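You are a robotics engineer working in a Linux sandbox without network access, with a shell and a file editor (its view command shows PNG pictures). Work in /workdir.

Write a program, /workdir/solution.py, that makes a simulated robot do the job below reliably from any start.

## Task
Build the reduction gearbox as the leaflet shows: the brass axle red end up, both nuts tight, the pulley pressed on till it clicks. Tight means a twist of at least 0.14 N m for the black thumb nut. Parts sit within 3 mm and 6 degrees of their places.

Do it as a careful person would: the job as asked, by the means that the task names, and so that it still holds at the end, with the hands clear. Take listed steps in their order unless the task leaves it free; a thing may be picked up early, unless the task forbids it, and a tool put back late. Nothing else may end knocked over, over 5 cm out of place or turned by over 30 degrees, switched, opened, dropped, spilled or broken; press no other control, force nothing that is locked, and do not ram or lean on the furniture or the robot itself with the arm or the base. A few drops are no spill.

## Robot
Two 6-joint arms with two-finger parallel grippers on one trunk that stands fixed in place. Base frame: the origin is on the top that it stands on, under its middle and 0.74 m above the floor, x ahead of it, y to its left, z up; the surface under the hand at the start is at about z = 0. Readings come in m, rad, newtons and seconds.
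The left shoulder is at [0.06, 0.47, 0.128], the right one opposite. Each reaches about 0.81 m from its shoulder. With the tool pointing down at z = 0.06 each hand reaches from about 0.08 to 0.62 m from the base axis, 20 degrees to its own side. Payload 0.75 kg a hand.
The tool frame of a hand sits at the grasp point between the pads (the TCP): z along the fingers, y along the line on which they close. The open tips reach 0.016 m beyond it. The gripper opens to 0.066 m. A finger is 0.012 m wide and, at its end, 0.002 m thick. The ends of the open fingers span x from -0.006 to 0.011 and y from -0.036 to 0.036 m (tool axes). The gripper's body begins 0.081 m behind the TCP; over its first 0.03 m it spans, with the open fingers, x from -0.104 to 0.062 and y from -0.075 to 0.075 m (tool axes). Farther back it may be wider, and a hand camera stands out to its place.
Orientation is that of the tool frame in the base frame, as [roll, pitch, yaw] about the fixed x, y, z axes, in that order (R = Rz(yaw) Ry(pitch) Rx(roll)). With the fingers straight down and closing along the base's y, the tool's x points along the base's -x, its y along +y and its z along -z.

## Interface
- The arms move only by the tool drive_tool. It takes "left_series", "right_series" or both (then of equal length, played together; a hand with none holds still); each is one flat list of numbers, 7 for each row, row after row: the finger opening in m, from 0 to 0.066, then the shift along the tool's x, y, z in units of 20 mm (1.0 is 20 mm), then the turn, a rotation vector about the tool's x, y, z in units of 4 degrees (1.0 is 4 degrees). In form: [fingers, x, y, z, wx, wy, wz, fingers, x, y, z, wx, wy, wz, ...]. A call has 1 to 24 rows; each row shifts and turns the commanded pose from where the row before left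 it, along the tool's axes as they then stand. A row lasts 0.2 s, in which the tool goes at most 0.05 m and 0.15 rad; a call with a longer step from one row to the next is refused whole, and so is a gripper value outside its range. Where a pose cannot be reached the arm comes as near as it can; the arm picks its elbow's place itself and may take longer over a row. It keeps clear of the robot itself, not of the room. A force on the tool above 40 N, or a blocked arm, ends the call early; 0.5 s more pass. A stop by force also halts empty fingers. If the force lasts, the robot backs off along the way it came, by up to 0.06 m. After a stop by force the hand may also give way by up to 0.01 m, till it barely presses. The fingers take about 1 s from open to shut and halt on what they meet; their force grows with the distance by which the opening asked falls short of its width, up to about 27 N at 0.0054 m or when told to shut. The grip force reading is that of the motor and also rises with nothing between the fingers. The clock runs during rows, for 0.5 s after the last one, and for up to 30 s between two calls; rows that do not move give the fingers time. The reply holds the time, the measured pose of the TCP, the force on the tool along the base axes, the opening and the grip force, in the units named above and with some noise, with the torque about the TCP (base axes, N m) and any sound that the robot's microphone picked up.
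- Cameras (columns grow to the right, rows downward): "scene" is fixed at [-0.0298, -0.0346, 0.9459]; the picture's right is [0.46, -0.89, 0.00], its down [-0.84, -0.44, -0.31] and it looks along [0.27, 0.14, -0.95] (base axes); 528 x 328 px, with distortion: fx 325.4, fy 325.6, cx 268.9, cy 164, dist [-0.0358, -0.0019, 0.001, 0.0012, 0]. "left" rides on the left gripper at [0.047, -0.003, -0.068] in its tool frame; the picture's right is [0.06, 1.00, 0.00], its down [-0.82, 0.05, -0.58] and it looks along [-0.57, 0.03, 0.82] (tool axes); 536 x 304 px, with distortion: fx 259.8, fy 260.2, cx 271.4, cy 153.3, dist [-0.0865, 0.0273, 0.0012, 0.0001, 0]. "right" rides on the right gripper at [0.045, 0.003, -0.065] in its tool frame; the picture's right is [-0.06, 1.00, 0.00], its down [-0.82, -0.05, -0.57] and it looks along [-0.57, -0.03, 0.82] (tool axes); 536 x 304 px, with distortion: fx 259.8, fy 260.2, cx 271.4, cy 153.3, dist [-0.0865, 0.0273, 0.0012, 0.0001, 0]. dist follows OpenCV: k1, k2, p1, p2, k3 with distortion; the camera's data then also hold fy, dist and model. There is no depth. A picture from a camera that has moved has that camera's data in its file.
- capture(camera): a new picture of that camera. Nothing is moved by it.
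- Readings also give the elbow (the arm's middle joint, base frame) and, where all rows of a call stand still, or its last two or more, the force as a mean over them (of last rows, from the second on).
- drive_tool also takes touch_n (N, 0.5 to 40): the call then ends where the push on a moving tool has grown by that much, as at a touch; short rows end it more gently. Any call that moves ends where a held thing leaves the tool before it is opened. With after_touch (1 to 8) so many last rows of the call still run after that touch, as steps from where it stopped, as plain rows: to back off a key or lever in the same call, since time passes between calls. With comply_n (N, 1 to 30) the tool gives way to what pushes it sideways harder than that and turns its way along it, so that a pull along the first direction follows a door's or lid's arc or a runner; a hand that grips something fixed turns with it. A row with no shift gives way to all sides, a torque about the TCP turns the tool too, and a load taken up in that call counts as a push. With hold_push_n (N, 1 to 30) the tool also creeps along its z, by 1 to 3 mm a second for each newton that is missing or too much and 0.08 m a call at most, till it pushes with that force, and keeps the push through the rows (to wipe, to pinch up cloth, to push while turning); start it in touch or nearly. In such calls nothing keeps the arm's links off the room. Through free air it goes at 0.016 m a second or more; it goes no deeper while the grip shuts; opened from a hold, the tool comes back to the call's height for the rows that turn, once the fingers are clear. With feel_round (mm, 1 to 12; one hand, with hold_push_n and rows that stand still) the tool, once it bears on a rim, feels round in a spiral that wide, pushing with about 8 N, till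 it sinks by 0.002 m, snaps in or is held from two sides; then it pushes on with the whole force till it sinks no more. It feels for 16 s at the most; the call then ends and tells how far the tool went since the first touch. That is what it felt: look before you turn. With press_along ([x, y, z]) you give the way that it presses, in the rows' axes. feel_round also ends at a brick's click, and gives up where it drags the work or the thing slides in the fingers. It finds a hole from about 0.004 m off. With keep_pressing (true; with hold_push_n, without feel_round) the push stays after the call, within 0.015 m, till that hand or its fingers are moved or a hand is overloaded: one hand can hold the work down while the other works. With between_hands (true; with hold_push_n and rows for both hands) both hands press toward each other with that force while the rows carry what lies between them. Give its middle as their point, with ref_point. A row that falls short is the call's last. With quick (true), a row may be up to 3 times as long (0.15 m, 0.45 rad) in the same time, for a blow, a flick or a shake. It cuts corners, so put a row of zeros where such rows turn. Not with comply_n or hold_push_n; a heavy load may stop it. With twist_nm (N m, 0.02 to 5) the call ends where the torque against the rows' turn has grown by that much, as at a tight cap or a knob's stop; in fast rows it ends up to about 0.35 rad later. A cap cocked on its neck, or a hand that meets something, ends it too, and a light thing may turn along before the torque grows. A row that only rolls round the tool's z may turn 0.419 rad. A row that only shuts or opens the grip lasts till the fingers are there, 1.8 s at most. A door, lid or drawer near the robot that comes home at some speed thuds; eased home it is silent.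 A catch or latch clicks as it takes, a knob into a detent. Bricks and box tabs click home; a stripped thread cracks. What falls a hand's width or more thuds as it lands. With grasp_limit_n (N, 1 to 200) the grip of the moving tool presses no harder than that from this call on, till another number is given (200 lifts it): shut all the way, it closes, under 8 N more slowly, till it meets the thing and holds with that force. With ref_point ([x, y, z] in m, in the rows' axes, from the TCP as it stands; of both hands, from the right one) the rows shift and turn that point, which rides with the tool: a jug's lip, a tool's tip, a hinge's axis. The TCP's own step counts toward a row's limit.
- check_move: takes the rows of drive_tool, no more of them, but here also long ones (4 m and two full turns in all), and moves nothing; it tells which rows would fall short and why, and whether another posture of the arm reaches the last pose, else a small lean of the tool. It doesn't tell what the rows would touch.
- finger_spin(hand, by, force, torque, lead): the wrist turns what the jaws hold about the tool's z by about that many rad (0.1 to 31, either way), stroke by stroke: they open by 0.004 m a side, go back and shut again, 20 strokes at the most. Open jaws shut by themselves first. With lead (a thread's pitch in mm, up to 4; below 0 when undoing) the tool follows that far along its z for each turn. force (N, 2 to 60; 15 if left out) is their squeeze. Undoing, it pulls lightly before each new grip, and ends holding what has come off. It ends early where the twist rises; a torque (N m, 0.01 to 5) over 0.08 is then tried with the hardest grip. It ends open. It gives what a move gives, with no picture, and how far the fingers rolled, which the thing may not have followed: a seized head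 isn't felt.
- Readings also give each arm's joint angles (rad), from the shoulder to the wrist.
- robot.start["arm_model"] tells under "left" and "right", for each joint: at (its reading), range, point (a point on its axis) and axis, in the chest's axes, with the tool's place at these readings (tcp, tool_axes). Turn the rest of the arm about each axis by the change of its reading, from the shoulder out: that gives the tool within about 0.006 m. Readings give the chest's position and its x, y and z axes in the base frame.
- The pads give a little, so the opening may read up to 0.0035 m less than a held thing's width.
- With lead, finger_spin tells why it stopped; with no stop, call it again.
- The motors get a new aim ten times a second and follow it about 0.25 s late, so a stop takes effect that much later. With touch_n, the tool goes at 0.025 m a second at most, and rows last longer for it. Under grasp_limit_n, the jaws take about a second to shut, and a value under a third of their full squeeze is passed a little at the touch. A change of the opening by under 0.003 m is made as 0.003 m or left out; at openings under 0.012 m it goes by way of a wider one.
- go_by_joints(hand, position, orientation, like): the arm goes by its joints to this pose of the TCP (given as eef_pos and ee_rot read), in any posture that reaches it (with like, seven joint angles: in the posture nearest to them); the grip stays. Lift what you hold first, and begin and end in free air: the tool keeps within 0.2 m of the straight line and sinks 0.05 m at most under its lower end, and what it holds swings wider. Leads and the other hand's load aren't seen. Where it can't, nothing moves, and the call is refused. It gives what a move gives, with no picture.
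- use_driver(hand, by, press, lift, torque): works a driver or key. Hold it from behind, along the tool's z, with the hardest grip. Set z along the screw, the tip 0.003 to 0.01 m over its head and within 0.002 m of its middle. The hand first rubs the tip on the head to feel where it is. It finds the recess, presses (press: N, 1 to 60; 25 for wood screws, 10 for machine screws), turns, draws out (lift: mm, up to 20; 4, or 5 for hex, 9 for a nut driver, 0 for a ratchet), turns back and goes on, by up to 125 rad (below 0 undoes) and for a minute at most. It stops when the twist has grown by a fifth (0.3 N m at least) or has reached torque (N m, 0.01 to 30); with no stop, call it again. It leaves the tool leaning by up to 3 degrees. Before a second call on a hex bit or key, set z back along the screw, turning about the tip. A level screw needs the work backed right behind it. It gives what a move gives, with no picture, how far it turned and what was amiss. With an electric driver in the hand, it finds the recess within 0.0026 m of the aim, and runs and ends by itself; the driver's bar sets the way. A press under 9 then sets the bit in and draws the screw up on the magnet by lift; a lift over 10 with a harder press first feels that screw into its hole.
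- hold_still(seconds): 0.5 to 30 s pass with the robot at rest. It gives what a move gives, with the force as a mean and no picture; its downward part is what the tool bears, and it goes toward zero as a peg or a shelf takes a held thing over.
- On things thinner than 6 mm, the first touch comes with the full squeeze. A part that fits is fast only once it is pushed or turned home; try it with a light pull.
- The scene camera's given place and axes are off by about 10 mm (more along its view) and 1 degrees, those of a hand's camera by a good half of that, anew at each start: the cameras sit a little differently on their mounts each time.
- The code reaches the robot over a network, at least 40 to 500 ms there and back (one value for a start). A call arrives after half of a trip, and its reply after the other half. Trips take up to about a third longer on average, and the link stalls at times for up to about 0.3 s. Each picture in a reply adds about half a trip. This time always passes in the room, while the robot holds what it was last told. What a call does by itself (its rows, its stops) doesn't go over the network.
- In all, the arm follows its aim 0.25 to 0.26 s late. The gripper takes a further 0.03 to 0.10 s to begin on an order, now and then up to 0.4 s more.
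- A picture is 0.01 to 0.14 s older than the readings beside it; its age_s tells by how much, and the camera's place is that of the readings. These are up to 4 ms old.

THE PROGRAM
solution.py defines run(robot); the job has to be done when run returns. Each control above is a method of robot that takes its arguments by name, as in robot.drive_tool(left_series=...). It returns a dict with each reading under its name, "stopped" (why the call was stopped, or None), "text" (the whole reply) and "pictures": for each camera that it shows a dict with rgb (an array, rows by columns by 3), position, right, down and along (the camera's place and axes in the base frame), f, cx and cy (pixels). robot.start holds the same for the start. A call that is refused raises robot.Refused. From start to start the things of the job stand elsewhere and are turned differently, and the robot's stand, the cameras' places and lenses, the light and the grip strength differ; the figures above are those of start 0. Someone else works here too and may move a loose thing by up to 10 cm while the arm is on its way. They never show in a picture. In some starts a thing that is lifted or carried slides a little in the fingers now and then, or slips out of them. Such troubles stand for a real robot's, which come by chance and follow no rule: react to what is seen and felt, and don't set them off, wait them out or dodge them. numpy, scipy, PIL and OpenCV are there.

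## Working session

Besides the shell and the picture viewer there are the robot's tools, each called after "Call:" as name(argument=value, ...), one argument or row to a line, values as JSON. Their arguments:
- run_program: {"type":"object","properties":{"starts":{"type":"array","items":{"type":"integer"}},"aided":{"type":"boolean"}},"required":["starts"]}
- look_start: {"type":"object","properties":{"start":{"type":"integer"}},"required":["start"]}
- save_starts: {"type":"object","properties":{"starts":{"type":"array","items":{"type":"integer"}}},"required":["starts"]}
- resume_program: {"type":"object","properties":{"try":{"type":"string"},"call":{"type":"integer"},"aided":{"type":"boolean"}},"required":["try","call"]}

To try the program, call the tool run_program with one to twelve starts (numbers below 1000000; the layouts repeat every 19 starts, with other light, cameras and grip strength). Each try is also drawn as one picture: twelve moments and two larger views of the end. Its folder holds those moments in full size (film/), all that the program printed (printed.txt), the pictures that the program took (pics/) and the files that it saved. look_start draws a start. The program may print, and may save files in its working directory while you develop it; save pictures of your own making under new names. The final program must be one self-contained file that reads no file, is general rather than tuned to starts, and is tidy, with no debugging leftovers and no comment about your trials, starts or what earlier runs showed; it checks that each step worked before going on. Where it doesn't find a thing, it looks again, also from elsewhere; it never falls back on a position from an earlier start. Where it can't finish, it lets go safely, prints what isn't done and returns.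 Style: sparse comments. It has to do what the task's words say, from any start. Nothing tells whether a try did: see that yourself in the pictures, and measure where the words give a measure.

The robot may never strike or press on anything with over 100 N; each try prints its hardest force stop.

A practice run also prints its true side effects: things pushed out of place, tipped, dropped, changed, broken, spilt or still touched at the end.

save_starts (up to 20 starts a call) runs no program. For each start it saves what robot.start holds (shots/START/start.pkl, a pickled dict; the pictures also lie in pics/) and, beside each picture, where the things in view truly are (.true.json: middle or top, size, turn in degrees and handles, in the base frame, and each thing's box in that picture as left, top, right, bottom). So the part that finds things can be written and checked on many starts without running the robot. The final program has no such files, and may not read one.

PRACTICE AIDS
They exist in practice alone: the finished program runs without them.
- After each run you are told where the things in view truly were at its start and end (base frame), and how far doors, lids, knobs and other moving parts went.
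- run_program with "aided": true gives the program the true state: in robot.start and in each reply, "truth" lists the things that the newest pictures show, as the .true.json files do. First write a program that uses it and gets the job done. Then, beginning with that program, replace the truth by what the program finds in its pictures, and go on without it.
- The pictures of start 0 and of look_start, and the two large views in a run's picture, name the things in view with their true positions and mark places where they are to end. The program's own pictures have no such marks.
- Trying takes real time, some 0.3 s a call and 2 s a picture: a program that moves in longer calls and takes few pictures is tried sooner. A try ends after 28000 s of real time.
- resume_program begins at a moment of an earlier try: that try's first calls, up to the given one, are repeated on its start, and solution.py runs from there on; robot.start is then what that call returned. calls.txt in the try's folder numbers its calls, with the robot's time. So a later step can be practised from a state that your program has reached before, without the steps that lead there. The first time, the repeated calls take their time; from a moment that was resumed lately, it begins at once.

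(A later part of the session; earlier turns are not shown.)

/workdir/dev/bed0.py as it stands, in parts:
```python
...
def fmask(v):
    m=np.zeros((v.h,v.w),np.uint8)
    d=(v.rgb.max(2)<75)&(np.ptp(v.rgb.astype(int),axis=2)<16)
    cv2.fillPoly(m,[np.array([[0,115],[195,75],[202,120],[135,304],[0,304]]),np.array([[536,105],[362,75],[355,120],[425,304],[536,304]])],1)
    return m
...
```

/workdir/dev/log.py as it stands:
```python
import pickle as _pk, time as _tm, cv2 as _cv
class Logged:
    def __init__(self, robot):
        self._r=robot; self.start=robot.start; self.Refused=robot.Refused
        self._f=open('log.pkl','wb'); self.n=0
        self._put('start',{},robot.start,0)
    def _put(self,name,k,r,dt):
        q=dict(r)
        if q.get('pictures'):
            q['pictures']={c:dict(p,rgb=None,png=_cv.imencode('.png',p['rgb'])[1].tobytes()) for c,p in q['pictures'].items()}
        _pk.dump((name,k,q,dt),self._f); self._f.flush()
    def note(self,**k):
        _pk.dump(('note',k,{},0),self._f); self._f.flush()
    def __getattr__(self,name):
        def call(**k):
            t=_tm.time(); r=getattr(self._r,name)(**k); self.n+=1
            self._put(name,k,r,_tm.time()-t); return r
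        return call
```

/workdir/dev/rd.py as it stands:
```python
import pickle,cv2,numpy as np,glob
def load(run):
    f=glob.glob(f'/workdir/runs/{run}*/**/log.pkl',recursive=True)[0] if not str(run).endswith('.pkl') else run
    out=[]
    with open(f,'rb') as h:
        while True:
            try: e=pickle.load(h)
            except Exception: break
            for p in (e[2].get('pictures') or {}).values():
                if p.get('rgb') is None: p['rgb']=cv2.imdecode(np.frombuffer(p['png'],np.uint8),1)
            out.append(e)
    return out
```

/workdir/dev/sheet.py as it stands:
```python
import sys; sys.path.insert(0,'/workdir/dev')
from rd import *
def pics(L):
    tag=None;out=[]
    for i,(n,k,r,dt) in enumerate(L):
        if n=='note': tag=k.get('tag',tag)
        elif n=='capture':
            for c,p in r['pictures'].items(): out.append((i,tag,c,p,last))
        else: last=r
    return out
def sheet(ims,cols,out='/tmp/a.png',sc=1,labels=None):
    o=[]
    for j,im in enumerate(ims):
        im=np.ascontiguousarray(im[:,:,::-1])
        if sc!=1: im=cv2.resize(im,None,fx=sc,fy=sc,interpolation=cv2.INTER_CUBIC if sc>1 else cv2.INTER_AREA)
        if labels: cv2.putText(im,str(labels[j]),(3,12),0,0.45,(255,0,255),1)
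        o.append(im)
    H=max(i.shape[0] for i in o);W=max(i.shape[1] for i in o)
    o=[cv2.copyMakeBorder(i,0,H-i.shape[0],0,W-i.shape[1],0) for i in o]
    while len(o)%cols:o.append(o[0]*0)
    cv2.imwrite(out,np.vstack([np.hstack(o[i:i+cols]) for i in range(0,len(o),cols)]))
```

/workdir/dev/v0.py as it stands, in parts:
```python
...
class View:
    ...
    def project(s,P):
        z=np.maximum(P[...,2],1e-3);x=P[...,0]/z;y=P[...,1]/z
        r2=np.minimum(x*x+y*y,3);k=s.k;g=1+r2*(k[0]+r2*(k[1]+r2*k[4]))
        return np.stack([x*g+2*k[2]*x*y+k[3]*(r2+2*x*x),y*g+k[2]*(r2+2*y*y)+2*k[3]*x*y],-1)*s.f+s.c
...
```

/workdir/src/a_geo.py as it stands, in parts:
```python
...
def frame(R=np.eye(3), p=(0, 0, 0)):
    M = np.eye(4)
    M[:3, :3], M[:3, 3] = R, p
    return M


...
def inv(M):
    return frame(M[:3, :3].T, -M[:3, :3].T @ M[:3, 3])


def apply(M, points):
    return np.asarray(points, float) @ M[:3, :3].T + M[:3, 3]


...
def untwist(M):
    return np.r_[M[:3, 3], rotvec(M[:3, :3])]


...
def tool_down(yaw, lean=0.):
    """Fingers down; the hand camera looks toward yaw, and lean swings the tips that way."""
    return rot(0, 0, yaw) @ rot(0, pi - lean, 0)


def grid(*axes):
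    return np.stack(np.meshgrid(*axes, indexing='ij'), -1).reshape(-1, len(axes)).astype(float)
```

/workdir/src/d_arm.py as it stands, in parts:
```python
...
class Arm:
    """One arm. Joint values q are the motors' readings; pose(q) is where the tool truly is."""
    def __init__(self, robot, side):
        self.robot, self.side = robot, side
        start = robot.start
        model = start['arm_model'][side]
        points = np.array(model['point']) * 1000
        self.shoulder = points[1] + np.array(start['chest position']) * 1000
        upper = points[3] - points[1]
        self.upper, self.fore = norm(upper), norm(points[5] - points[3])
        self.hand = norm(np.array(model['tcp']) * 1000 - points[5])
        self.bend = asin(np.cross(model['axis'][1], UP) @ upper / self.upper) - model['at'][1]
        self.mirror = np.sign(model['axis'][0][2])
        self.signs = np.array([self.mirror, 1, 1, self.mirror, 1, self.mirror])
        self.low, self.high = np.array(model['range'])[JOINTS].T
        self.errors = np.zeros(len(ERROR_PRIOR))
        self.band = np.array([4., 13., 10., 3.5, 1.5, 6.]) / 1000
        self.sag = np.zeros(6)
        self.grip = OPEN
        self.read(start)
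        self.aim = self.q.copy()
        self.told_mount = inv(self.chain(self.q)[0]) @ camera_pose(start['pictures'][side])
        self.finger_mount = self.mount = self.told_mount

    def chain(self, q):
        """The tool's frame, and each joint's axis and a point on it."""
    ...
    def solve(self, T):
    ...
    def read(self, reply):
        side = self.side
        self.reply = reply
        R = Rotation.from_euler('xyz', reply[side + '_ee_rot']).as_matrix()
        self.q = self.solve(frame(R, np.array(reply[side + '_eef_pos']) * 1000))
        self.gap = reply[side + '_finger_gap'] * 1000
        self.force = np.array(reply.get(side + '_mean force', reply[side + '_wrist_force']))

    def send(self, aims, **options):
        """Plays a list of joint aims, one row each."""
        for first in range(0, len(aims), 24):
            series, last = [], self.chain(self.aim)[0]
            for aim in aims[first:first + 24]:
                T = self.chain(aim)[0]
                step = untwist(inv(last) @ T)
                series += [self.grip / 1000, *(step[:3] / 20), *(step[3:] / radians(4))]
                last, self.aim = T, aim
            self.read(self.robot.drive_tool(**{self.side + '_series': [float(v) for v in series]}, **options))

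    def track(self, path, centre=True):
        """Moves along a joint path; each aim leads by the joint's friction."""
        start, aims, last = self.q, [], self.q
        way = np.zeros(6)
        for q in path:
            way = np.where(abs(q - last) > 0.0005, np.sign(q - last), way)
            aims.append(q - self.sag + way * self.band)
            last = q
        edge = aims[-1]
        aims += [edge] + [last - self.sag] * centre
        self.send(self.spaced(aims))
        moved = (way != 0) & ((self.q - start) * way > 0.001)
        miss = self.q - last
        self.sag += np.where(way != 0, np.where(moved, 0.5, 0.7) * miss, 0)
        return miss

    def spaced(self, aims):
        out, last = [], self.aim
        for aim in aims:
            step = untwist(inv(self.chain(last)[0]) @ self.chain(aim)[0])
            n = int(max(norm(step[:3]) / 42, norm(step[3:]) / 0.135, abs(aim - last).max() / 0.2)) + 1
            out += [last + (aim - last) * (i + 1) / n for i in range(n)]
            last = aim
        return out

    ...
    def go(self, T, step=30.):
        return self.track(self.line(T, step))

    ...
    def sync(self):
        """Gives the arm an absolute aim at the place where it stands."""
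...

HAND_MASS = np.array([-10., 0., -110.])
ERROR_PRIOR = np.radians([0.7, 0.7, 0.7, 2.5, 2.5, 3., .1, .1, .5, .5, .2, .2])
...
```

Call:
run_program(
  starts=[1],
)

```text
start 1: the program ran to its end; ended at 102 s after 105 calls; force stops 0; side effects: none; picture: runs/007_start1/film.png
truly, at the start (base frame, m): gearbox bed middle [0.311, -0.011, 0.041], turned -91.0 degrees; pinion motor middle [0.131, 0.037, 0.018], turned 87.0 degrees; short steel axle middle [0.23, 0.373, 0.031], turned -90.0 degrees; long output axle middle [0.23, 0.297, 0.037], turned -90.0 degrees; short collar middle [0.417, 0.178, 0.005], turned 9.0 degrees; long collar middle [0.224, 0.004, 0.009], turned 37.0 degrees; white nylon gear middle [0.189, 0.097, 0.008], turned 74.0 degrees; yellow nylon gear middle [0.389, 0.237, 0.008], turned 102.0 degrees; green nylon gear middle [0.14, 0.285, 0.007], turned 29.0 degrees; bridge plate middle [0.415, 0.05, 0.015], turned -90.0 degrees; black thumb nut middle [0.323, 0.2, 0.006], turned 33.0 degrees; black thumb nut middle [0.246, -0.047, 0.006], turned 142.0 degrees; output pulley middle [0.247, 0.21, 0.007], turned -18.0 degrees; tall spacer middle [0.345, -0.285, 0.014], turned -90.0 degrees; leaflet middle [0.61, 0.07, 0.133], turned -92.0 degrees; long battery cell middle [0.273, -0.315, 0.012], turned -90.0 degrees
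truly, at the end (base frame, m): gearbox bed middle [0.311, -0.011, 0.041], turned -91.0 degrees; pinion motor middle [0.131, 0.037, 0.018], turned 87.0 degrees; short steel axle middle [0.23, 0.373, 0.031], turned -90.0 degrees; long output axle middle [0.23, 0.297, 0.037], turned -90.0 degrees; long collar middle [0.224, 0.004, 0.009], turned 37.0 degrees; white nylon gear middle [0.189, 0.097, 0.008], turned 74.0 degrees; yellow nylon gear middle [0.389, 0.237, 0.008], turned 102.0 degrees; green nylon gear middle [0.14, 0.285, 0.007], turned 29.0 degrees; bridge plate middle [0.415, 0.05, 0.015], turned -90.0 degrees; black thumb nut middle [0.323, 0.2, 0.006], turned 33.0 degrees; black thumb nut middle [0.246, -0.047, 0.006], turned 142.0 degrees; output pulley middle [0.247, 0.21, 0.007], turned -18.0 degrees; leaflet middle [0.61, 0.07, 0.133], turned -92.0 degrees; tall spacer middle [0.345, -0.285, 0.014], turned -90.0 degrees; long battery cell middle [0.273, -0.315, 0.012], turned -90.0 degrees; long battery cell middle [0.227, -0.315, 0.012], turned -90.0 degrees
.9  1.2 -1.2]
[ 0.4 19.5 20.1 -1.2 -4.6  3.4] [-0.4  0.6 -7.2  0.9  8.7 -0.7] [-1.6  1.6 -1.1]
[ 2.  21.7 16.5 -2.6 -1.3  5.4] [ 0.7  0.3 -7.8 -1.3  9.4  1. ] [-0.8  1.4 -1.1]
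[ 2.7 23.5 19.9 -2.5 -4.4  6.1] [-0.3 -0.1 -0.8  0.1  2.9 -0.3] [-0.3  0.5 -0.3]
[ 4.  24.5 21.5 -2.6 -5.1  7.4] [ 0.3 -0.8 -2.6 -0.1  5.4  0.4] [-0.2  0.2 -0.6]
[ 4.5 26.5 19.4 -2.8 -3.9  7.9] [-0.5  0.1 -6.5 -0.3  7.3 -0.4] [-1.   1.2 -1.5]
[ 5.6 27.6 20.4 -2.8 -6.1  9. ] [ 0.2 -0.6 -3.3  0.   3.9  0.2] [ 0.   0.5 -0.3]
[ 6.  28.7 19.8 -2.7 -4.6  9.4] [-0.6 -0.6 -5.   0.1  7.6 -0.6] [ 1.  -0.7 -1.3]
hold [ 5.6 27.4 18.3 -1.8 -3.7  8.8]
hold [ 6.2 27.6 15.4 -2.7 -3.1  9.5]
hold [ 5.  27.3 13.4 -2.7 -2.8  8.4]
joint 0
[ 3.9 27.3 12.6 -2.7 -2.   8.2]
[ 2.8 26.6 13.3 -2.4 -3.   8. ]
[ 1.8 25.7 14.8  1.5 -2.3  2. ]
[ 0.5 25.9 13.8  1.3  0.5 -0.2]
[-0.6 24.8 14.5  1.4 -1.2 -0.3]
[-1.2 24.5 14.   1.4 -0.4  0. ]
[-2.2 24.3 13.6  1.4  0.2  0.1]
[-3.2 23.7 13.8  1.4  0.6  0. ]
[-4.2 23.3 13.   1.4  1.9  0. ]
[-4.1 23.3 12.6 -0.6  2.1  1.7]
[-4.1 23.5 11.7 -0.6  2.9  2.7]
[-3.9 23.2 12.8 -0.5  1.1  2.8]
[-3.9 22.6 13.2 -0.4 -0.8  1.8]
[-4.1 22.3 12.  -0.4  0.8  2.7]
[-3.1 22.2 11.8 -0.4  1.1  2.7]
[-1.9 22.3 11.3 -0.4  1.5  2.9]
[-0.9 22.3 11.3 -0.4  1.5  2.9]
[ 0.1 22.2 11.1 -0.4  1.8  2.9]
[ 1.1 20.7 12.5 -0.3 -0.2  2.8]
[ 1.8 21.9 11.7 -0.3 -0.6  2.5]
[ 2.8 21.8 11.5 -0.4 -0.3  0.5]
[ 3.7 22.  11.  -0.4  0.1  0.4]
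[ 4.6 21.4 11.4 -0.4  0.2  0.4]
[ 5.5 21.3 10.4 -0.1 -3.7  0.1]
[ 5.6 21.5  9.8 -0.  -3.3  1.3]
[ 6.3 21.6  9.8 -0.  -3.3  0.9]
[ 7.4 20.2 12.4  0.1 -6.5  1. ]
[ 5.9 21.6 10.7 -0.1 -4.3  0.5]
joint 4
[ 4.  20.9  9.3 -0.1 -3.2 -0.3]
[ 3.9 20.7  9.7 -0.1 -4.3 -0.5]
[ 3.7 20.5 10.  -0.  -5.4  1.3]
[ 3.8 20.2 10.3 -0.  -6.5  1.4]
[ 3.6 20.  10.6 -0.  -7.6  1.3]
[ 2.9 19.7 11.9  1.5 -0.5  0.2]
[ 2.9 19.6 11.7  1.5 -1.2  0.2]
[ 2.8 19.9 11.4  1.5 -2.1  0.1]
[ 2.8 19.8 11.2  1.5 -2.8  0.1]
[ 2.6 19.9 10.6  1.4 -3.4 -0.1]
[-0.2 19.8 10.1  1.3 -3.8 -2.9]
[-0.3 19.  11.3  1.5 -7.1 -3. ]
[-0.4 18.8 11.8  1.5 -8.5 -3.2]
[-0.5 18.5 11.5 -1.2  0.  -2.6]
[-0.7 18.7 10.9 -1.2  1.4 -2.8]
[-0.7 18.6 10.7 -1.2  2.7 -2.8]
[-0.7 18.9  9.8 -1.2  4.2 -2.7]
[-0.7 18.8  9.6 -1.2  5.6 -2.7]
[-1.  18.3 11.2 -0.6 -3.5 -3.2]
[-1.  18.3 11.2 -0.6 -2.5 -3.2]
[-0.8 18.1 11.5 -0.6 -1.6 -3.1]
[-0.8 18.1 11.5 -0.6 -0.6 -3.1]
[-0.8 18.  11.3 -0.6  0.7 -3.1]
[-1.  18.2 11.  -0.6  1.8 -3.2]
[-0.8 18.3 10.5 -0.6  3.2 -3. ]
[-0.  17.1 11.9 -2.7  1.9 -1.7]
[-0.  17.  11.6 -2.7  3.2 -1.7]
[ 0.6 17.3 10.7 -2.1 -2.1 -1.2]
```

```bash
cd /workdir; head -52 runs/007_start1/printed.txt; python - <<'EOF'
import sys; sys.path.insert(0,'dev')
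from rd import *
import numpy as np
np.set_printoptions(suppress=True,linewidth=200,precision=1)
L=load('007')
for e in L[5:17]: print(np.array(e[2]['left_joint angles'])*1000, np.array(e[2]['left_eef_pos'])*1000, np.array(e[2]['left_ee_rot'])*1000)
print(L[10][2]['text'])
EOF
```

```text
step 2.0 1
[-0.3 11.  11.1 -4.3  1.7  3.2] [ 0.4 -0.1  1.4 -0.7 -5.4  3.6] [ 0.9 -1.5 -0.4]
[-1.8  9.9  6.  -2.9  2.9  1.4] [-0.6  0.3 -0.2  1.3 -5.1 -0.8] [ 0.3 -1.4  1.1]
[-2.4  9.   2.9 -2.6  2.   0.8] [ 0.4  0.4  1.7  0.3 -7.1  0.3] [ 0.2 -1.2  1.7]
[-2.9  7.4  2.8 -2.4  1.7  0.2] [ 0.5 -0.2  4.6  0.1 -6.5  0.4] [-0.5 -1.8  0.7]
[-3.   6.5  3.1 -2.4  2.3  0.1] [ 0.8  0.5  5.1  0.  -5.6  0.8] [ 0.7 -0.3  0.7]
[-3.9  6.   4.5 -2.4  1.4 -0.7] [ 0.1  1.   6.1 -0.  -7.1  0.1] [0.4 0.  0.1]
[-3.4  5.1  5.4 -2.4  1.4 -0.2] [ 1.5  0.7  5.5  0.  -6.2  1.5] [ 0.6 -0.2  1.3]
[-3.1  4.3  4.1 -2.3  1.4  0. ] [ 1.2  0.8  3.3  0.1 -6.1  1.2] [-0.2 -0.9  0.2]
[-2.7  4.2  2.5 -2.3  3.1  0.4] [ 1.4  1.6  2.9  0.  -4.5  1.4] [ 0.1 -1.9  2.2]
[-2.9  6.4  2.6 -2.3  1.   0.3] [ 0.8  3.8  4.5  0.  -8.3  0.8] [ 0.  -0.4  0.6]
[-4.3  4.6  5.1 -2.3  0.2 -1.1] [-0.4 -0.   6.9 -0.  -6.9 -0.4] [-0.3  0.2  1.1]
[-4.6  7.5  2.3 -2.3  0.1 -1.4] [ 0.6  4.6  1.7  0.  -6.2  0.7] [-0.2 -0.7  1.2]
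step 0.5 1
[-4.7  7.   2.  -2.3  0.9 -1.5] [ 0.2 -0.1  0.8  0.  -0.7  0.2] [ 0.2 -1.4  1.5]
[-4.9  7.5  0.2 -2.4  4.2 -1.7] [ 0.   1.  -0.8 -0.1  1.7  0.1] [ 0.2 -0.4  2. ]
[-4.   6.9  1.5 -2.4  3.5 -0.8] [ 1.1 -0.2  2.4  0.  -2.2  1.1] [ 0.1 -0.4  1.2]
[-4.1  6.4  1.2 -2.4  4.3 -0.9] [ 0.2 -0.1  0.8  0.  -0.7  0.2] [-0.2 -1.7  1.7]
[-2.   6.7  2.8 -2.4  2.4  1.3] [ 2.4  0.8  2.7  0.  -3.5  2.4] [ 0.6 -0.7  0.9]
[-2.1  6.1  2.3 -2.4  3.5  1.2] [ 0.2 -0.1  0.6  0.  -0.4  0.2] [ 0.8 -1.7  0.4]
[-3.2  5.1  3.7 -2.2  1.1  0. ] [-0.9 -0.5  2.4  0.1 -3.9 -0.9] [0.2 0.  1.1]
[-3.1  5.9  4.  -2.4  2.   0.2] [ 0.3  1.2  1.4 -0.1 -0.6  0.4] [ 0.3 -0.5  0.3]
[-2.9  5.6  6.1 -2.4  0.2  0.4] [ 0.5  0.2  3.1  0.  -3.4  0.5] [ 0.2 -0.6  0.4]
[-3.1  4.9  6.1 -2.4  0.9  0.1] [-0.  -0.3  1.1 -0.  -0.8 -0. ] [-0.7  0.   1.5]
[-3.7  5.2  8.1 -2.4 -1.4 -0.5] [-0.4  0.7  3.1 -0.  -3.8 -0.4] [-0.1 -1.6  0.3]
[-3.8  5.6  6.8 -2.5  1.4 -0.5] [ 0.2  0.9 -0.2 -0.1  1.3  0.2] [-0.2 -1.3  1.5]
step 2.0 3
[-3.5  6.   4.9 -2.2 -1.  -0.2] [ 1.3  2.3  2.2  0.2 -8.5  1.2] [ 0.8 -0.5  1.1]
[-3.   6.6  1.9 -2.3  3.4  0.2] [ 1.4  2.5  1.2 -0.1 -1.7  1.4] [-0.5  0.3  1. ]
[-3.7  6.5  4.5 -2.2 -1.1 -0.4] [  0.3   1.9   6.7   0.1 -10.5   0.3] [0.2 0.1 1.5]
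[-4.5  4.5  4.3 -2.2  1.1 -1.2] [ 0.1  0.   3.8 -0.  -3.9  0.1] [ 0.  -0.8  1.1]
[-3.1  4.1  4.1 -2.2  1.6  0.2] [ 2.4  1.7  3.9  0.  -5.5  2.4] [ 0.2 -0.1  0.6]
[-3.6  6.8  3.  -2.2  0.1 -0.4] [ 0.4  4.7  2.9 -0.  -7.6  0.4] [-0.4 -1.   0.8]
[-4.5  6.3  4.2 -2.2 -0.5 -1.2] [ 0.1  1.6  5.  -0.  -6.6  0.1] [-0.2  0.3  0.3]
[-5.7  7.9  2.5 -2.2 -0.5 -2.4] [-0.3  3.8  2.2 -0.  -6.  -0.3] [-0.3 -1.   1.1]
step -2.0 1
[-4.2  9.3  9.9 -2.4 -5.4 -0.8] [ 0.6 -0.7  3.6 -0.2  1.1  0.6] [-0.9 -1.   0.3]
[-2.8 10.4 15.4 -2.6 -8.9  0.6] [ 0.4 -1.   1.5 -0.2  2.5  0.5] [-0.5 -1.3  0.3]
[-1.9 13.2 18.  -2.9 -7.4  1.7] [-0.   0.7 -1.4 -0.4  7.6  0.1] [-0.7 -0.2 -1.1]
[-0.9 14.7 22.7 -2.1 -6.4  2.4] [ 0.  -0.6  0.6  0.9  7.  -0.3] [-1.2  1.  -0.7]
[-0.2 17.  23.2 -2.2 -7.2  3.1] [-0.3  0.3 -3.5 -0.1  5.3 -0.3] [-0.9  1.2 -1.2]
[ 0.4 19.5 20.1 -1.2 -4.6  3.4] [-0.4  0.6 -7.2  0.9  8.7 -0.7] [-1.6  1.6 -1.1]
[ 2.  21.7 16.5 -2.6 -1.3  5.4] [ 0.7  0.3 -7.8 -1.3  9.4  1. ] [-0.8  1.4 -1.1]
[ 2.7 23.5 19.9 -2.5 -4.4  6.1] [-0.3 -0.1 -0.8  0.1  2.9 -0.3] [-0.3  0.5 -0.3]
[ 4.  24.5 21.5 -2.6 -5.1  7.4] [ 0.3 -0.8 -2.6 -0.1  5.4  0.4] [-0.2  0.2 -0.6]
[ 4.5 26.5 19.4 -2.8 -3.9  7.9] [-0.5  0.1 -6.5 -0.3  7.3 -0.4] [-1.   1.2 -1.5]
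[ 5.6 27.6 20.4 -2.8 -6.1  9. ] [ 0.2 -0.6 -3.3  0.   3.9  0.2] [ 0.   0.5 -0.3]
[ 6.  28.7 19.8 -2.7 -4.6  9.4] [-0.6 -0.6 -5.   0.1  7.6 -0.6] [ 1.  -0.7 -1.3]
hold [ 5.6 27.4 18.3 -1.8 -3.7  8.8]
hold [ 6.2 27.6 15.4 -2.7 -3.1  9.5]
hold [ 5.  27.3 13.4 -2.7 -2.8  8.4]
joint 0
[ 869.  236.    0. 1559.    3. 1361.   66.] [329.1 150.6 139.4] [-3140.   -14.  2339.]
[ 869.  236.    0. 1564.    3. 1354.   65.] [329.3 150.7 138.1] [-3140.   -12.  2339.]
[ 867.  236.    0. 1569.    3. 1347.   63.] [329.4 151.1 136.4] [-3140.   -12.  2339.]
[ 867.  237.    0. 1574.    3. 1342.   63.] [329.3 151.3 134.2] [-3140.   -12.  2339.]
[ 867.  237.    0. 1580.    3. 1335.   61.] [329.6 151.9 132.3] [-3140.   -12.  2339.]
[ 866.  239.    0. 1585.    3. 1330.   61.] [330.2 152.  131. ] [-3140.   -10.  2339.]
[ 864.  239.    0. 1588.    3. 1325.   59.] [330.7 152.3 129.5] [-3140.   -10.  2339.]
[ 864.  244.    0. 1590.    3. 1318.   59.] [331.2 152.2 126.6] [-3140.   -10.  2339.]
[ 864.  244.    0. 1597.    3. 1312.   59.] [330.7 152.5 124.6] [-3140.   -10.  2339.]
[ 864.  250.    0. 1599.    3. 1304.   58.] [331.4 152.1 122.2] [-3140.   -10.  2339.]
[ 862.  250.    0. 1600.    3. 1304.   58.] [331.4 152.2 122. ] [-3140.   -10.  2339.]
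[ 862.  250.    0. 1600.    3. 1304.   58.] [331.3 152.3 121.8] [-3140.   -12.  2339.]
clock: 10.8
left_eef_pos: [0.3302, 0.152, 0.131]
left_ee_rot: [-3.14, -0.01, 2.339]
left_wrist_force: [-0.2, -0.9, 0.2]
left_moment: [0.03, 0.03, 0.07]
left_finger_gap: 0.0659
left_grip_force: 0.1
left_joint angles: [0.866, 0.239, 0.0, 1.585, 0.003, 1.33, 0.061]
left_elbow: [0.143, 0.372, 0.4059]
right_eef_pos: [0.2874, -0.009, 0.2154]
right_ee_rot: [-3.121, -0.012, -3.135]
right_wrist_force: [-1.0, -1.6, -1.4]
right_moment: [0.01, -0.06, -0.02]
right_finger_gap: 0.0659
right_grip_force: 0.1
right_joint angles: [1.112, 0.665, 0.0, 0.607, 0.002, 1.894, 1.105]
right_elbow: [0.163, -0.2619, 0.3269]
left joints allow a turn about the tool's z of: [2.967, -2.967]
chest position: [-0.0001, 0.0001, 0.1281]
chest axes: [[1.0, 0.0, 0.0], [0.0, 1.0, 0.0], [0.0, 0.0, 1.0]]
```

```bash
cd /workdir; python - <<'EOF'
import re
s=open('src/d_arm.py').read()
a=s.index("    def send(self"); b=s.index("    def spaced(self")
s=s[:a]+'''    def send(self, aims, **options):
        """Plays a list of joint aims, one row each."""
        for first in range(0, len(aims), 24):
            series, last = [], self.chain(self.aim)[0]
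            for aim in aims[first:first + 24]:
                T = self.chain(aim)[0]
                step = untwist(inv(last) @ T)
                series += [self.grip / 1000, *(step[:3] / 20), *(step[3:] / radians(4))]
                last, self.aim = T, aim
            self.read(self.robot.drive_tool(**{self.side + '_series': [float(v) for v in series]}, **options))
            if self.reply['stopped']:
                self.aim = self.q.copy()
                return False
        return True

    def track(self, path, learn=True):
        """Follows a joint path. Each aim leads its joint by the friction, and at the end lets off."""
        start, last, aims, way = self.q, self.q, [], np.zeros(6)
        for q in path:
            moves = abs(q - last) > 0.001
            way, last = np.where(moves, np.sign(q - last), way), np.where(moves, q, last)
            aims.append(q - self.sag + way * self.band)
        done = self.send(self.spaced(aims + [aims[-1], path[-1] - self.sag]))
        if done and learn:
            miss = np.clip(self.q - path[-1], -0.01, 0.01) * abs(way)
            self.sag += 0.6 * miss
            self.band = np.clip(self.band - 0.1 * miss * way, 0.4 * FRICTION, 2 * FRICTION)
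        return done

'''+s[b:]
s=s.replace("self.band = np.array([4., 13., 10., 3.5, 1.5, 6.]) / 1000\n        self.sag = np.zeros(6)","self.band, self.sag = FRICTION.copy(), SAG.copy()")
s=s.replace("HAND_MASS =","FRICTION = np.array([4., 12., 9., 2.5, 3., 3.]) / 1000\nSAG = np.array([0., 16., 10., 0., -1., 0.]) / 1000\nHAND_MASS =")
open('src/d_arm.py','w').write(s)
EOF
python - <<'EOF'
import pickle,json,glob,numpy as np
for s in range(19):
    st=pickle.load(open(f'/workdir/shots/{s}/start.pkl','rb'))
    T={}
    for f in glob.glob(f'/workdir/shots/{s}/pics/*.true.json'):
        for t in json.load(open(f))['things']: T[(t['name'],tuple(t['centre']))]=t
    g=lambda n:[(int(c[0]*1000),int(c[1]*1000)) for (m,c) in T if m==n]
    bed=[t for (m,c),t in T.items() if m=='gearbox bed']
    print(s,np.round(st['left_eef_pos'],2),np.round(st['right_eef_pos'],2),'bed',g('gearbox bed'),bed[0]['yaw'] if bed else '','br',g('bridge plate'),'leaf',g('leaflet'),'ax',g('long output axle'),'nut',g('black thumb nut'))
EOF
```

```text
0 [0.39 0.32 0.22] [ 0.35 -0.03  0.22] bed [(193, -76)] -177.0 br [(415, 0)] leaf [(634, 30)] ax [] nut [(488, -68), (263, 63)]
1 [0.28 0.31 0.35] [ 0.29 -0.01  0.21] bed [(311, -11)] -91.0 br [(415, 50)] leaf [(610, 70)] ax [(230, 297)] nut [(323, 200), (246, -47)]
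2 [0.34 0.25 0.24] [ 0.4  -0.47  0.24] bed [(281, -11)] -83.0 br [(415, 0)] leaf [] ax [] nut [(71, -141), (285, -229)]
3 [0.32 0.34 0.31] [ 0.39 -0.47  0.2 ] bed [(175, 11)] 17.0 br [(415, 0)] leaf [] ax [] nut [(313, -34), (246, 146)]
4 [0.31 0.18 0.26] [ 0.33 -0.11  0.22] bed [(275, -46)] -96.0 br [(365, -50)] leaf [(584, -20)] ax [] nut [(232, -340), (84, -279)]
5 [0.36 0.41 0.25] [ 0.29 -0.    0.21] bed [(200, 70)] -175.0 br [(415, 0)] leaf [(627, 19)] ax [] nut [(353, -16)]
6 [0.32 0.37 0.33] [ 0.4  -0.47  0.2 ] bed [(160, 133)] 117.0 br [(415, 50)] leaf [] ax [] nut [(270, 97), (230, -23)]
7 [0.37 0.36 0.25] [ 0.29 -0.    0.21] bed [(295, 30)] -90.0 br [(415, 0)] leaf [(615, 25)] ax [] nut [(191, 84), (285, -231)]
8 [0.29 0.39 0.26] [0.29 0.   0.21] bed [(417, 343)] -120.0 br [(415, 0)] leaf [(585, -58)] ax [(230, 247)] nut [(198, 48), (289, 70)]
9 [0.39 0.41 0.28] [ 0.39 -0.47  0.2 ] bed [(199, 77)] -69.0 br [(415, 50)] leaf [] ax [] nut [(366, 142), (349, -67)]
10 [0.33 0.31 0.31] [ 0.28 -0.04  0.26] bed [(256, -61)] 82.0 br [(365, -50)] leaf [(573, -4)] ax [] nut [(137, -22), (190, 136)]
11 [0.31 0.28 0.34] [ 0.39 -0.47  0.2 ] bed [(296, 124)] -52.0 br [(415, 0)] leaf [] ax [(230, 247)] nut [(267, -255), (461, -133)]
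12 [0.34 0.47 0.3 ] [0.29 0.   0.21] bed [(125, -25)] 69.0 br [(415, 100)] leaf [(581, 241)] ax [] nut [(218, 122), (338, 8)]
13 [0.3  0.29 0.32] [ 0.39 -0.47  0.2 ] bed [(313, -4)] 108.0 br [(415, 0)] leaf [] ax [(230, 247)] nut [(263, 188), (143, -22)]
14 [0.38 0.4  0.29] [ 0.39 -0.47  0.2 ] bed [(232, 30)] -80.0 br [(365, -50)] leaf [] ax [(180, 197)] nut [(203, -144), (106, -78)]
15 [0.41 0.37 0.22] [ 0.35 -0.06  0.21] bed [(317, -83)] 98.0 br [(415, 0)] leaf [(623, 36)] ax [] nut [(186, 112), (462, 70)]
16 [0.29 0.2  0.27] [ 0.34 -0.07  0.21] bed [(271, 149)] -84.0 br [(363, -50)] leaf [(551, -32)] ax [(180, 197)] nut [(272, -19), (343, -202)]
17 [0.34 0.24 0.22] [ 0.34 -0.08  0.21] bed [(216, 38)] 167.0 br [(415, 0)] leaf [(621, 14)] ax [(230, 247)] nut [(469, -187), (337, -286)]
18 [0.33 0.25 0.22] [ 0.29 -0.    0.22] bed [(310, 0)] -98.0 br [(415, 0)] leaf [(611, 71)] ax [(230, 247)] nut [(128, -76), (201, -74)]
```

```bash
cd /workdir; cat > dev/t_survey.py <<'EOF'
SURVEY=[(210,-20,-10),(210,20,-10),(210,55,-10),(210,88,-10),(330,80,-5),(350,58,-10),(350,32,-10),(350,5,-10),(440,35,0),(470,52,0),(470,68,0)]
def run(robot):
    robot=Logged(robot)
    arms={s:Arm(robot,s) for s in('right','left')}
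    def polar(a,r,az,lean,z=200):
        az=-radians(az)*np.sign(a.shoulder[1])
        return frame(tool_down(az,radians(lean)),(a.shoulder[0]+r*cos(az),a.shoulder[1]+r*sin(az),z))
    for a in arms.values():
        a.sync(); a.go(polar(a,210,0,0,220),40)
    for a in arms.values():
        for v in SURVEY:
            a.go(polar(a,*v),40); robot.note(tag='survey'); robot.capture(camera=a.side)
        a.go(polar(a,210,0,0,220),40)
EOF
cat src/a_geo.py src/d_arm.py dev/log.py dev/t_survey.py > solution.py
cat > /tmp/cov.py <<'EOF'
import sys,pickle; sys.path.insert(0,'/workdir/dev')
exec(open('/workdir/solution.py').read())
from v0 import View
from bed0 import fmask
st=pickle.load(open('/workdir/shots/1/start.pkl','rb'))
class R: start=st
G=grid(np.arange(600,-1,-4),np.arange(600,-601,-4),[0]);cnt=np.zeros(len(G));best=np.zeros(len(G))
for s in('left','right'):
    a=Arm(R,s);v=View(st['pictures'][s]);m=fmask(v)
    for r,az,lean in SURVEY:
        az=-radians(az)*np.sign(a.shoulder[1]);T=frame(tool_down(az,radians(lean)),(a.shoulder[0]+r*cos(az),a.shoulder[1]+r*sin(az),200))
        print(T[:3,3].round(),a.solve(T).round(2))
        P=apply(inv(T@a.mount),G);uv=v.project(P);ok=(P[:,2]>50)&(uv>8).all(1)&(uv<[v.w-8,v.h-8]).all(1)
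        ii=np.clip(uv.astype(int),0,[v.w-1,v.h-1]);ok&=m[ii[:,1],ii[:,0]]==0
        res=260/norm(P,axis=1)*ok;cnt+=res>0.65;best=np.maximum(best,res)
print(a.low,a.high)
im=np.vstack([np.clip(cnt*40,0,255).reshape(151,301),np.clip(best*200,0,255).reshape(151,301)]).astype(np.uint8)
im=cv2.resize(cv2.applyColorMap(im,cv2.COLORMAP_JET),None,fx=2,fy=2,interpolation=0)
for o in(0,302):cv2.rectangle(im,(int((600-450)/2),o+int((600-500)/2)),(int((600+360)/2),o+int((600-40)/2)),(255,255,255))
cv2.imwrite('/tmp/a.png',im)
EOF
python /tmp/cov.py
```

```text
[257. 542. 200.] [ 0.35 -0.37  2.05 -0.    1.64 -0.  ]
[257. 398. 200.] [-0.35 -0.37  2.05 -0.    1.64 -0.  ]
[180. 298. 200.] [-0.96 -0.37  2.05  0.    1.64  0.  ]
[ 67. 260. 200.] [-1.54 -0.37  2.05 -0.    1.64  0.  ]
[117. 145. 200.] [-1.4  -0.03  1.71 -0.    1.55 -0.  ]
[245. 173. 200.] [-1.01  0.09  1.57  0.    1.66  0.  ]
[357. 285. 200.] [-0.56  0.09  1.57 -0.    1.66 -0.  ]
[409. 440. 200.] [-0.09  0.09  1.57 -0.    1.66  0.  ]
[420. 218. 200.] [-0.61  0.28  1.29  0.    1.57  0.  ]
[349. 100. 200.] [-0.91  0.4   1.12 -0.    1.63 -0.  ]
[236.  34. 200.] [-1.19  0.4   1.12 -0.    1.63 -0.  ]
[ 257. -542.  200.] [-0.35 -0.37  2.05 -0.    1.64 -0.  ]
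[ 257. -398.  200.] [ 0.35 -0.37  2.05  0.    1.64  0.  ]
[ 180. -298.  200.] [ 0.96 -0.37  2.05 -0.    1.64 -0.  ]
[  67. -260.  200.] [ 1.54 -0.37  2.05  0.    1.64 -0.  ]
[ 117. -145.  200.] [ 1.4  -0.03  1.71  0.    1.55  0.  ]
[ 245. -173.  200.] [ 1.01  0.09  1.57 -0.    1.66  0.  ]
[ 357. -284.  200.] [ 0.56  0.09  1.57  0.    1.66 -0.  ]
[ 409. -439.  200.] [ 0.09  0.09  1.57 -0.    1.66 -0.  ]
[ 420. -218.  200.] [ 0.61  0.28  1.29 -0.    1.57  0.  ]
[ 349. -100.  200.] [0.91 0.4  1.12 0.   1.63 0.  ]
[236. -34. 200.] [1.19 0.4  1.12 0.   1.63 0.  ]
[-3.05 -1.82  0.03 -3.05 -1.83 -3.05] [3.05 1.22 3.11 3.05 2.2  3.05]
```

View /tmp/a.png

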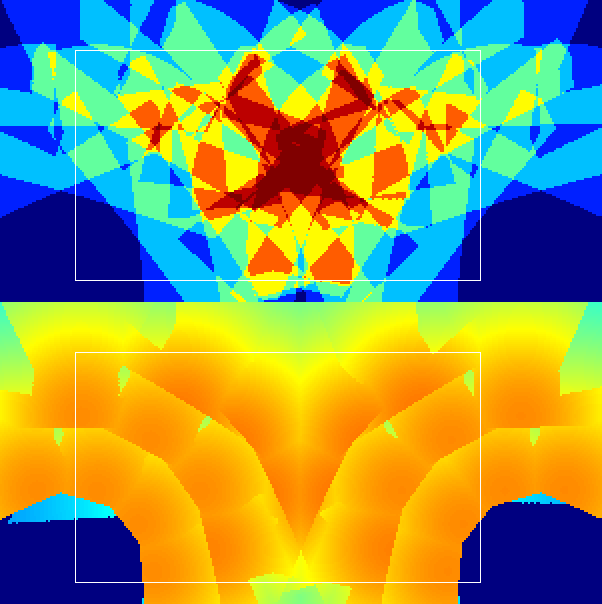

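```bash
cd /workdir; sed -i 's/^SURVEY=.*/SURVEY=[(150,-10,-18),(150,35,-18),(150,80,-18),(300,85,-10),(300,57,-10),(300,28,-10),(300,0,-10),(420,15,0),(450,35,0),(500,52,5),(470,68,0)]/' dev/t_survey.py; cat src/a_geo.py src/d_arm.py dev/log.py dev/t_survey.py > solution.py
```

```text
(no output)
```

Call:
run_program(
  starts=[0,2],
  aided=true,
)

```text
start 0: the program ran to its end; ended at 68 s after 50 calls; force stops 0; side effects: none; picture: runs/008_start0/film.png
truly, at the start (base frame, m): gearbox bed middle [0.193, -0.076, 0.041], turned -177.0 degrees; pinion motor middle [0.263, 0.371, 0.018], turned -79.0 degrees; short collar middle [0.479, 0.175, 0.005], turned -52.0 degrees; white nylon gear middle [0.307, -0.212, 0.008], turned 140.0 degrees; yellow nylon gear middle [0.489, -0.007, 0.008], turned 86.0 degrees; green nylon gear middle [0.268, 0.138, 0.007], turned 87.0 degrees; bridge plate middle [0.415, 0.0, 0.015], turned -90.0 degrees; black thumb nut middle [0.488, -0.068, 0.006], turned 140.0 degrees; black thumb nut middle [0.263, 0.063, 0.006], turned -143.0 degrees; output pulley middle [0.235, -0.2, 0.007], turned 14.0 degrees; leaflet middle [0.634, 0.03, 0.133], turned -90.0 degrees; brass thumb nut middle [0.41, -0.334, 0.008], turned -90.0 degrees; long battery cell middle [0.227, -0.365, 0.012], turned -90.0 degrees; brass thumb nut middle [0.41, -0.39, 0.008], turned -90.0 degrees
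truly, at the end (base frame, m): gearbox bed middle [0.193, -0.076, 0.041], turned -177.0 degrees; pinion motor middle [0.263, 0.371, 0.018], turned -79.0 degrees; long collar middle [0.213, 0.073, 0.009], turned -79.0 degrees; white nylon gear middle [0.307, -0.212, 0.008], turned 140.0 degrees; yellow nylon gear middle [0.489, -0.007, 0.008], turned 86.0 degrees; green nylon gear middle [0.268, 0.138, 0.007], turned 87.0 degrees; bridge plate middle [0.415, 0.0, 0.015], turned -90.0 degrees; black thumb nut middle [0.488, -0.068, 0.006], turned 140.0 degrees; black thumb nut middle [0.263, 0.063, 0.006], turned -143.0 degrees; output pulley middle [0.235, -0.2, 0.007], turned 14.0 degrees; yellow drive motor middle [0.245, -0.465, 0.011], turned -90.0 degrees; drive wheel middle [0.365, -0.46, 0.03], turned 90.0 degrees; long battery cell middle [0.273, -0.365, 0.012], turned -90.0 degrees; tall spacer middle [0.345, -0.385, 0.014], turned -90.0 degrees; long battery cell middle [0.227, -0.365, 0.012], turned -90.0 degrees; robot chassis middle [0.31, -0.61, 0.042], turned -90.0 degrees

start 2: the program ran to its end; ended at 61 s after 50 calls; force stops 0; side effects: none; picture: runs/008_start2/film.png
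truly, at the start (base frame, m): gearbox bed middle [0.281, -0.011, 0.041], turned -83.0 degrees; pinion motor middle [0.177, 0.426, 0.018], turned 47.0 degrees; long collar middle [0.32, 0.154, 0.009], turned 175.0 degrees; white nylon gear middle [0.293, -0.17, 0.008], turned 16.0 degrees; yellow nylon gear middle [0.166, 0.239, 0.008], turned 173.0 degrees; green nylon gear middle [0.159, 0.154, 0.007], turned 78.0 degrees; bridge plate middle [0.415, 0.0, 0.015], turned -90.0 degrees; black thumb nut middle [0.071, -0.141, 0.006], turned 34.0 degrees; black thumb nut middle [0.285, -0.229, 0.006], turned 77.0 degrees; output pulley middle [0.191, -0.163, 0.007], turned 0.0 degrees; drive wheel middle [0.365, -0.46, 0.03], turned 90.0 degrees; brass thumb nut middle [0.41, -0.39, 0.008], turned -90.0 degrees; tall spacer middle [0.345, -0.385, 0.014], turned -90.0 degrees; robot chassis middle [0.31, -0.61, 0.042], turned -90.0 degrees; brass thumb nut middle [0.41, -0.334, 0.008], turned -90.0 degrees; tall spacer middle [0.345, -0.335, 0.014], turned -90.0 degrees
truly, at the end (base frame, m): gearbox bed middle [0.281, -0.011, 0.041], turned -83.0 degrees; pinion motor middle [0.177, 0.426, 0.018], turned 47.0 degrees; white nylon gear middle [0.293, -0.17, 0.008], turned 16.0 degrees; yellow nylon gear middle [0.166, 0.239, 0.008], turned 173.0 degrees; green nylon gear middle [0.159, 0.154, 0.007], turned 78.0 degrees; bridge plate middle [0.415, 0.0, 0.015], turned -90.0 degrees; black thumb nut middle [0.071, -0.141, 0.006], turned 34.0 degrees; black thumb nut middle [0.285, -0.229, 0.006], turned 77.0 degrees; output pulley middle [0.191, -0.163, 0.007], turned 0.0 degrees; yellow drive motor middle [0.245, -0.465, 0.011], turned -90.0 degrees; drive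 wheel middle [0.365, -0.46, 0.03], turned 90.0 degrees; long battery cell middle [0.273, -0.365, 0.012], turned -90.0 degrees; robot chassis middle [0.31, -0.61, 0.042], turned -90.0 degrees; tall spacer middle [0.345, -0.385, 0.014], turned -90.0 degrees; long battery cell middle [0.227, -0.365, 0.012], turned -90.0 degrees; tall spacer middle [0.345, -0.335, 0.014], turned -90.0 degrees
```

```bash
cd /workdir; cd dev; python -c "
from sheet import *
L=load('008'); P=pics(L)
sheet([p[3]['rgb'] for p in P],4,'/tmp/a.png',0.75,[p[0] for p in P])
print(L[P[3][0]][2]['truth'][:2])
"
```

```text
[{'name': 'gearbox bed', 'centre': [0.193, -0.076, 0.041], 'size': [0.196, 0.064, 0.081], 'yaw': -177.0, 'tilt': 0, 'foot_top_z': [0.0, 0.081]}, {'name': 'pinion motor', 'centre': [0.263, 0.371, 0.018], 'size': [0.024, 0.024, 0.036], 'yaw': -79.0, 'tilt': 0, 'foot_top_z': [0.0, 0.036]}]
```

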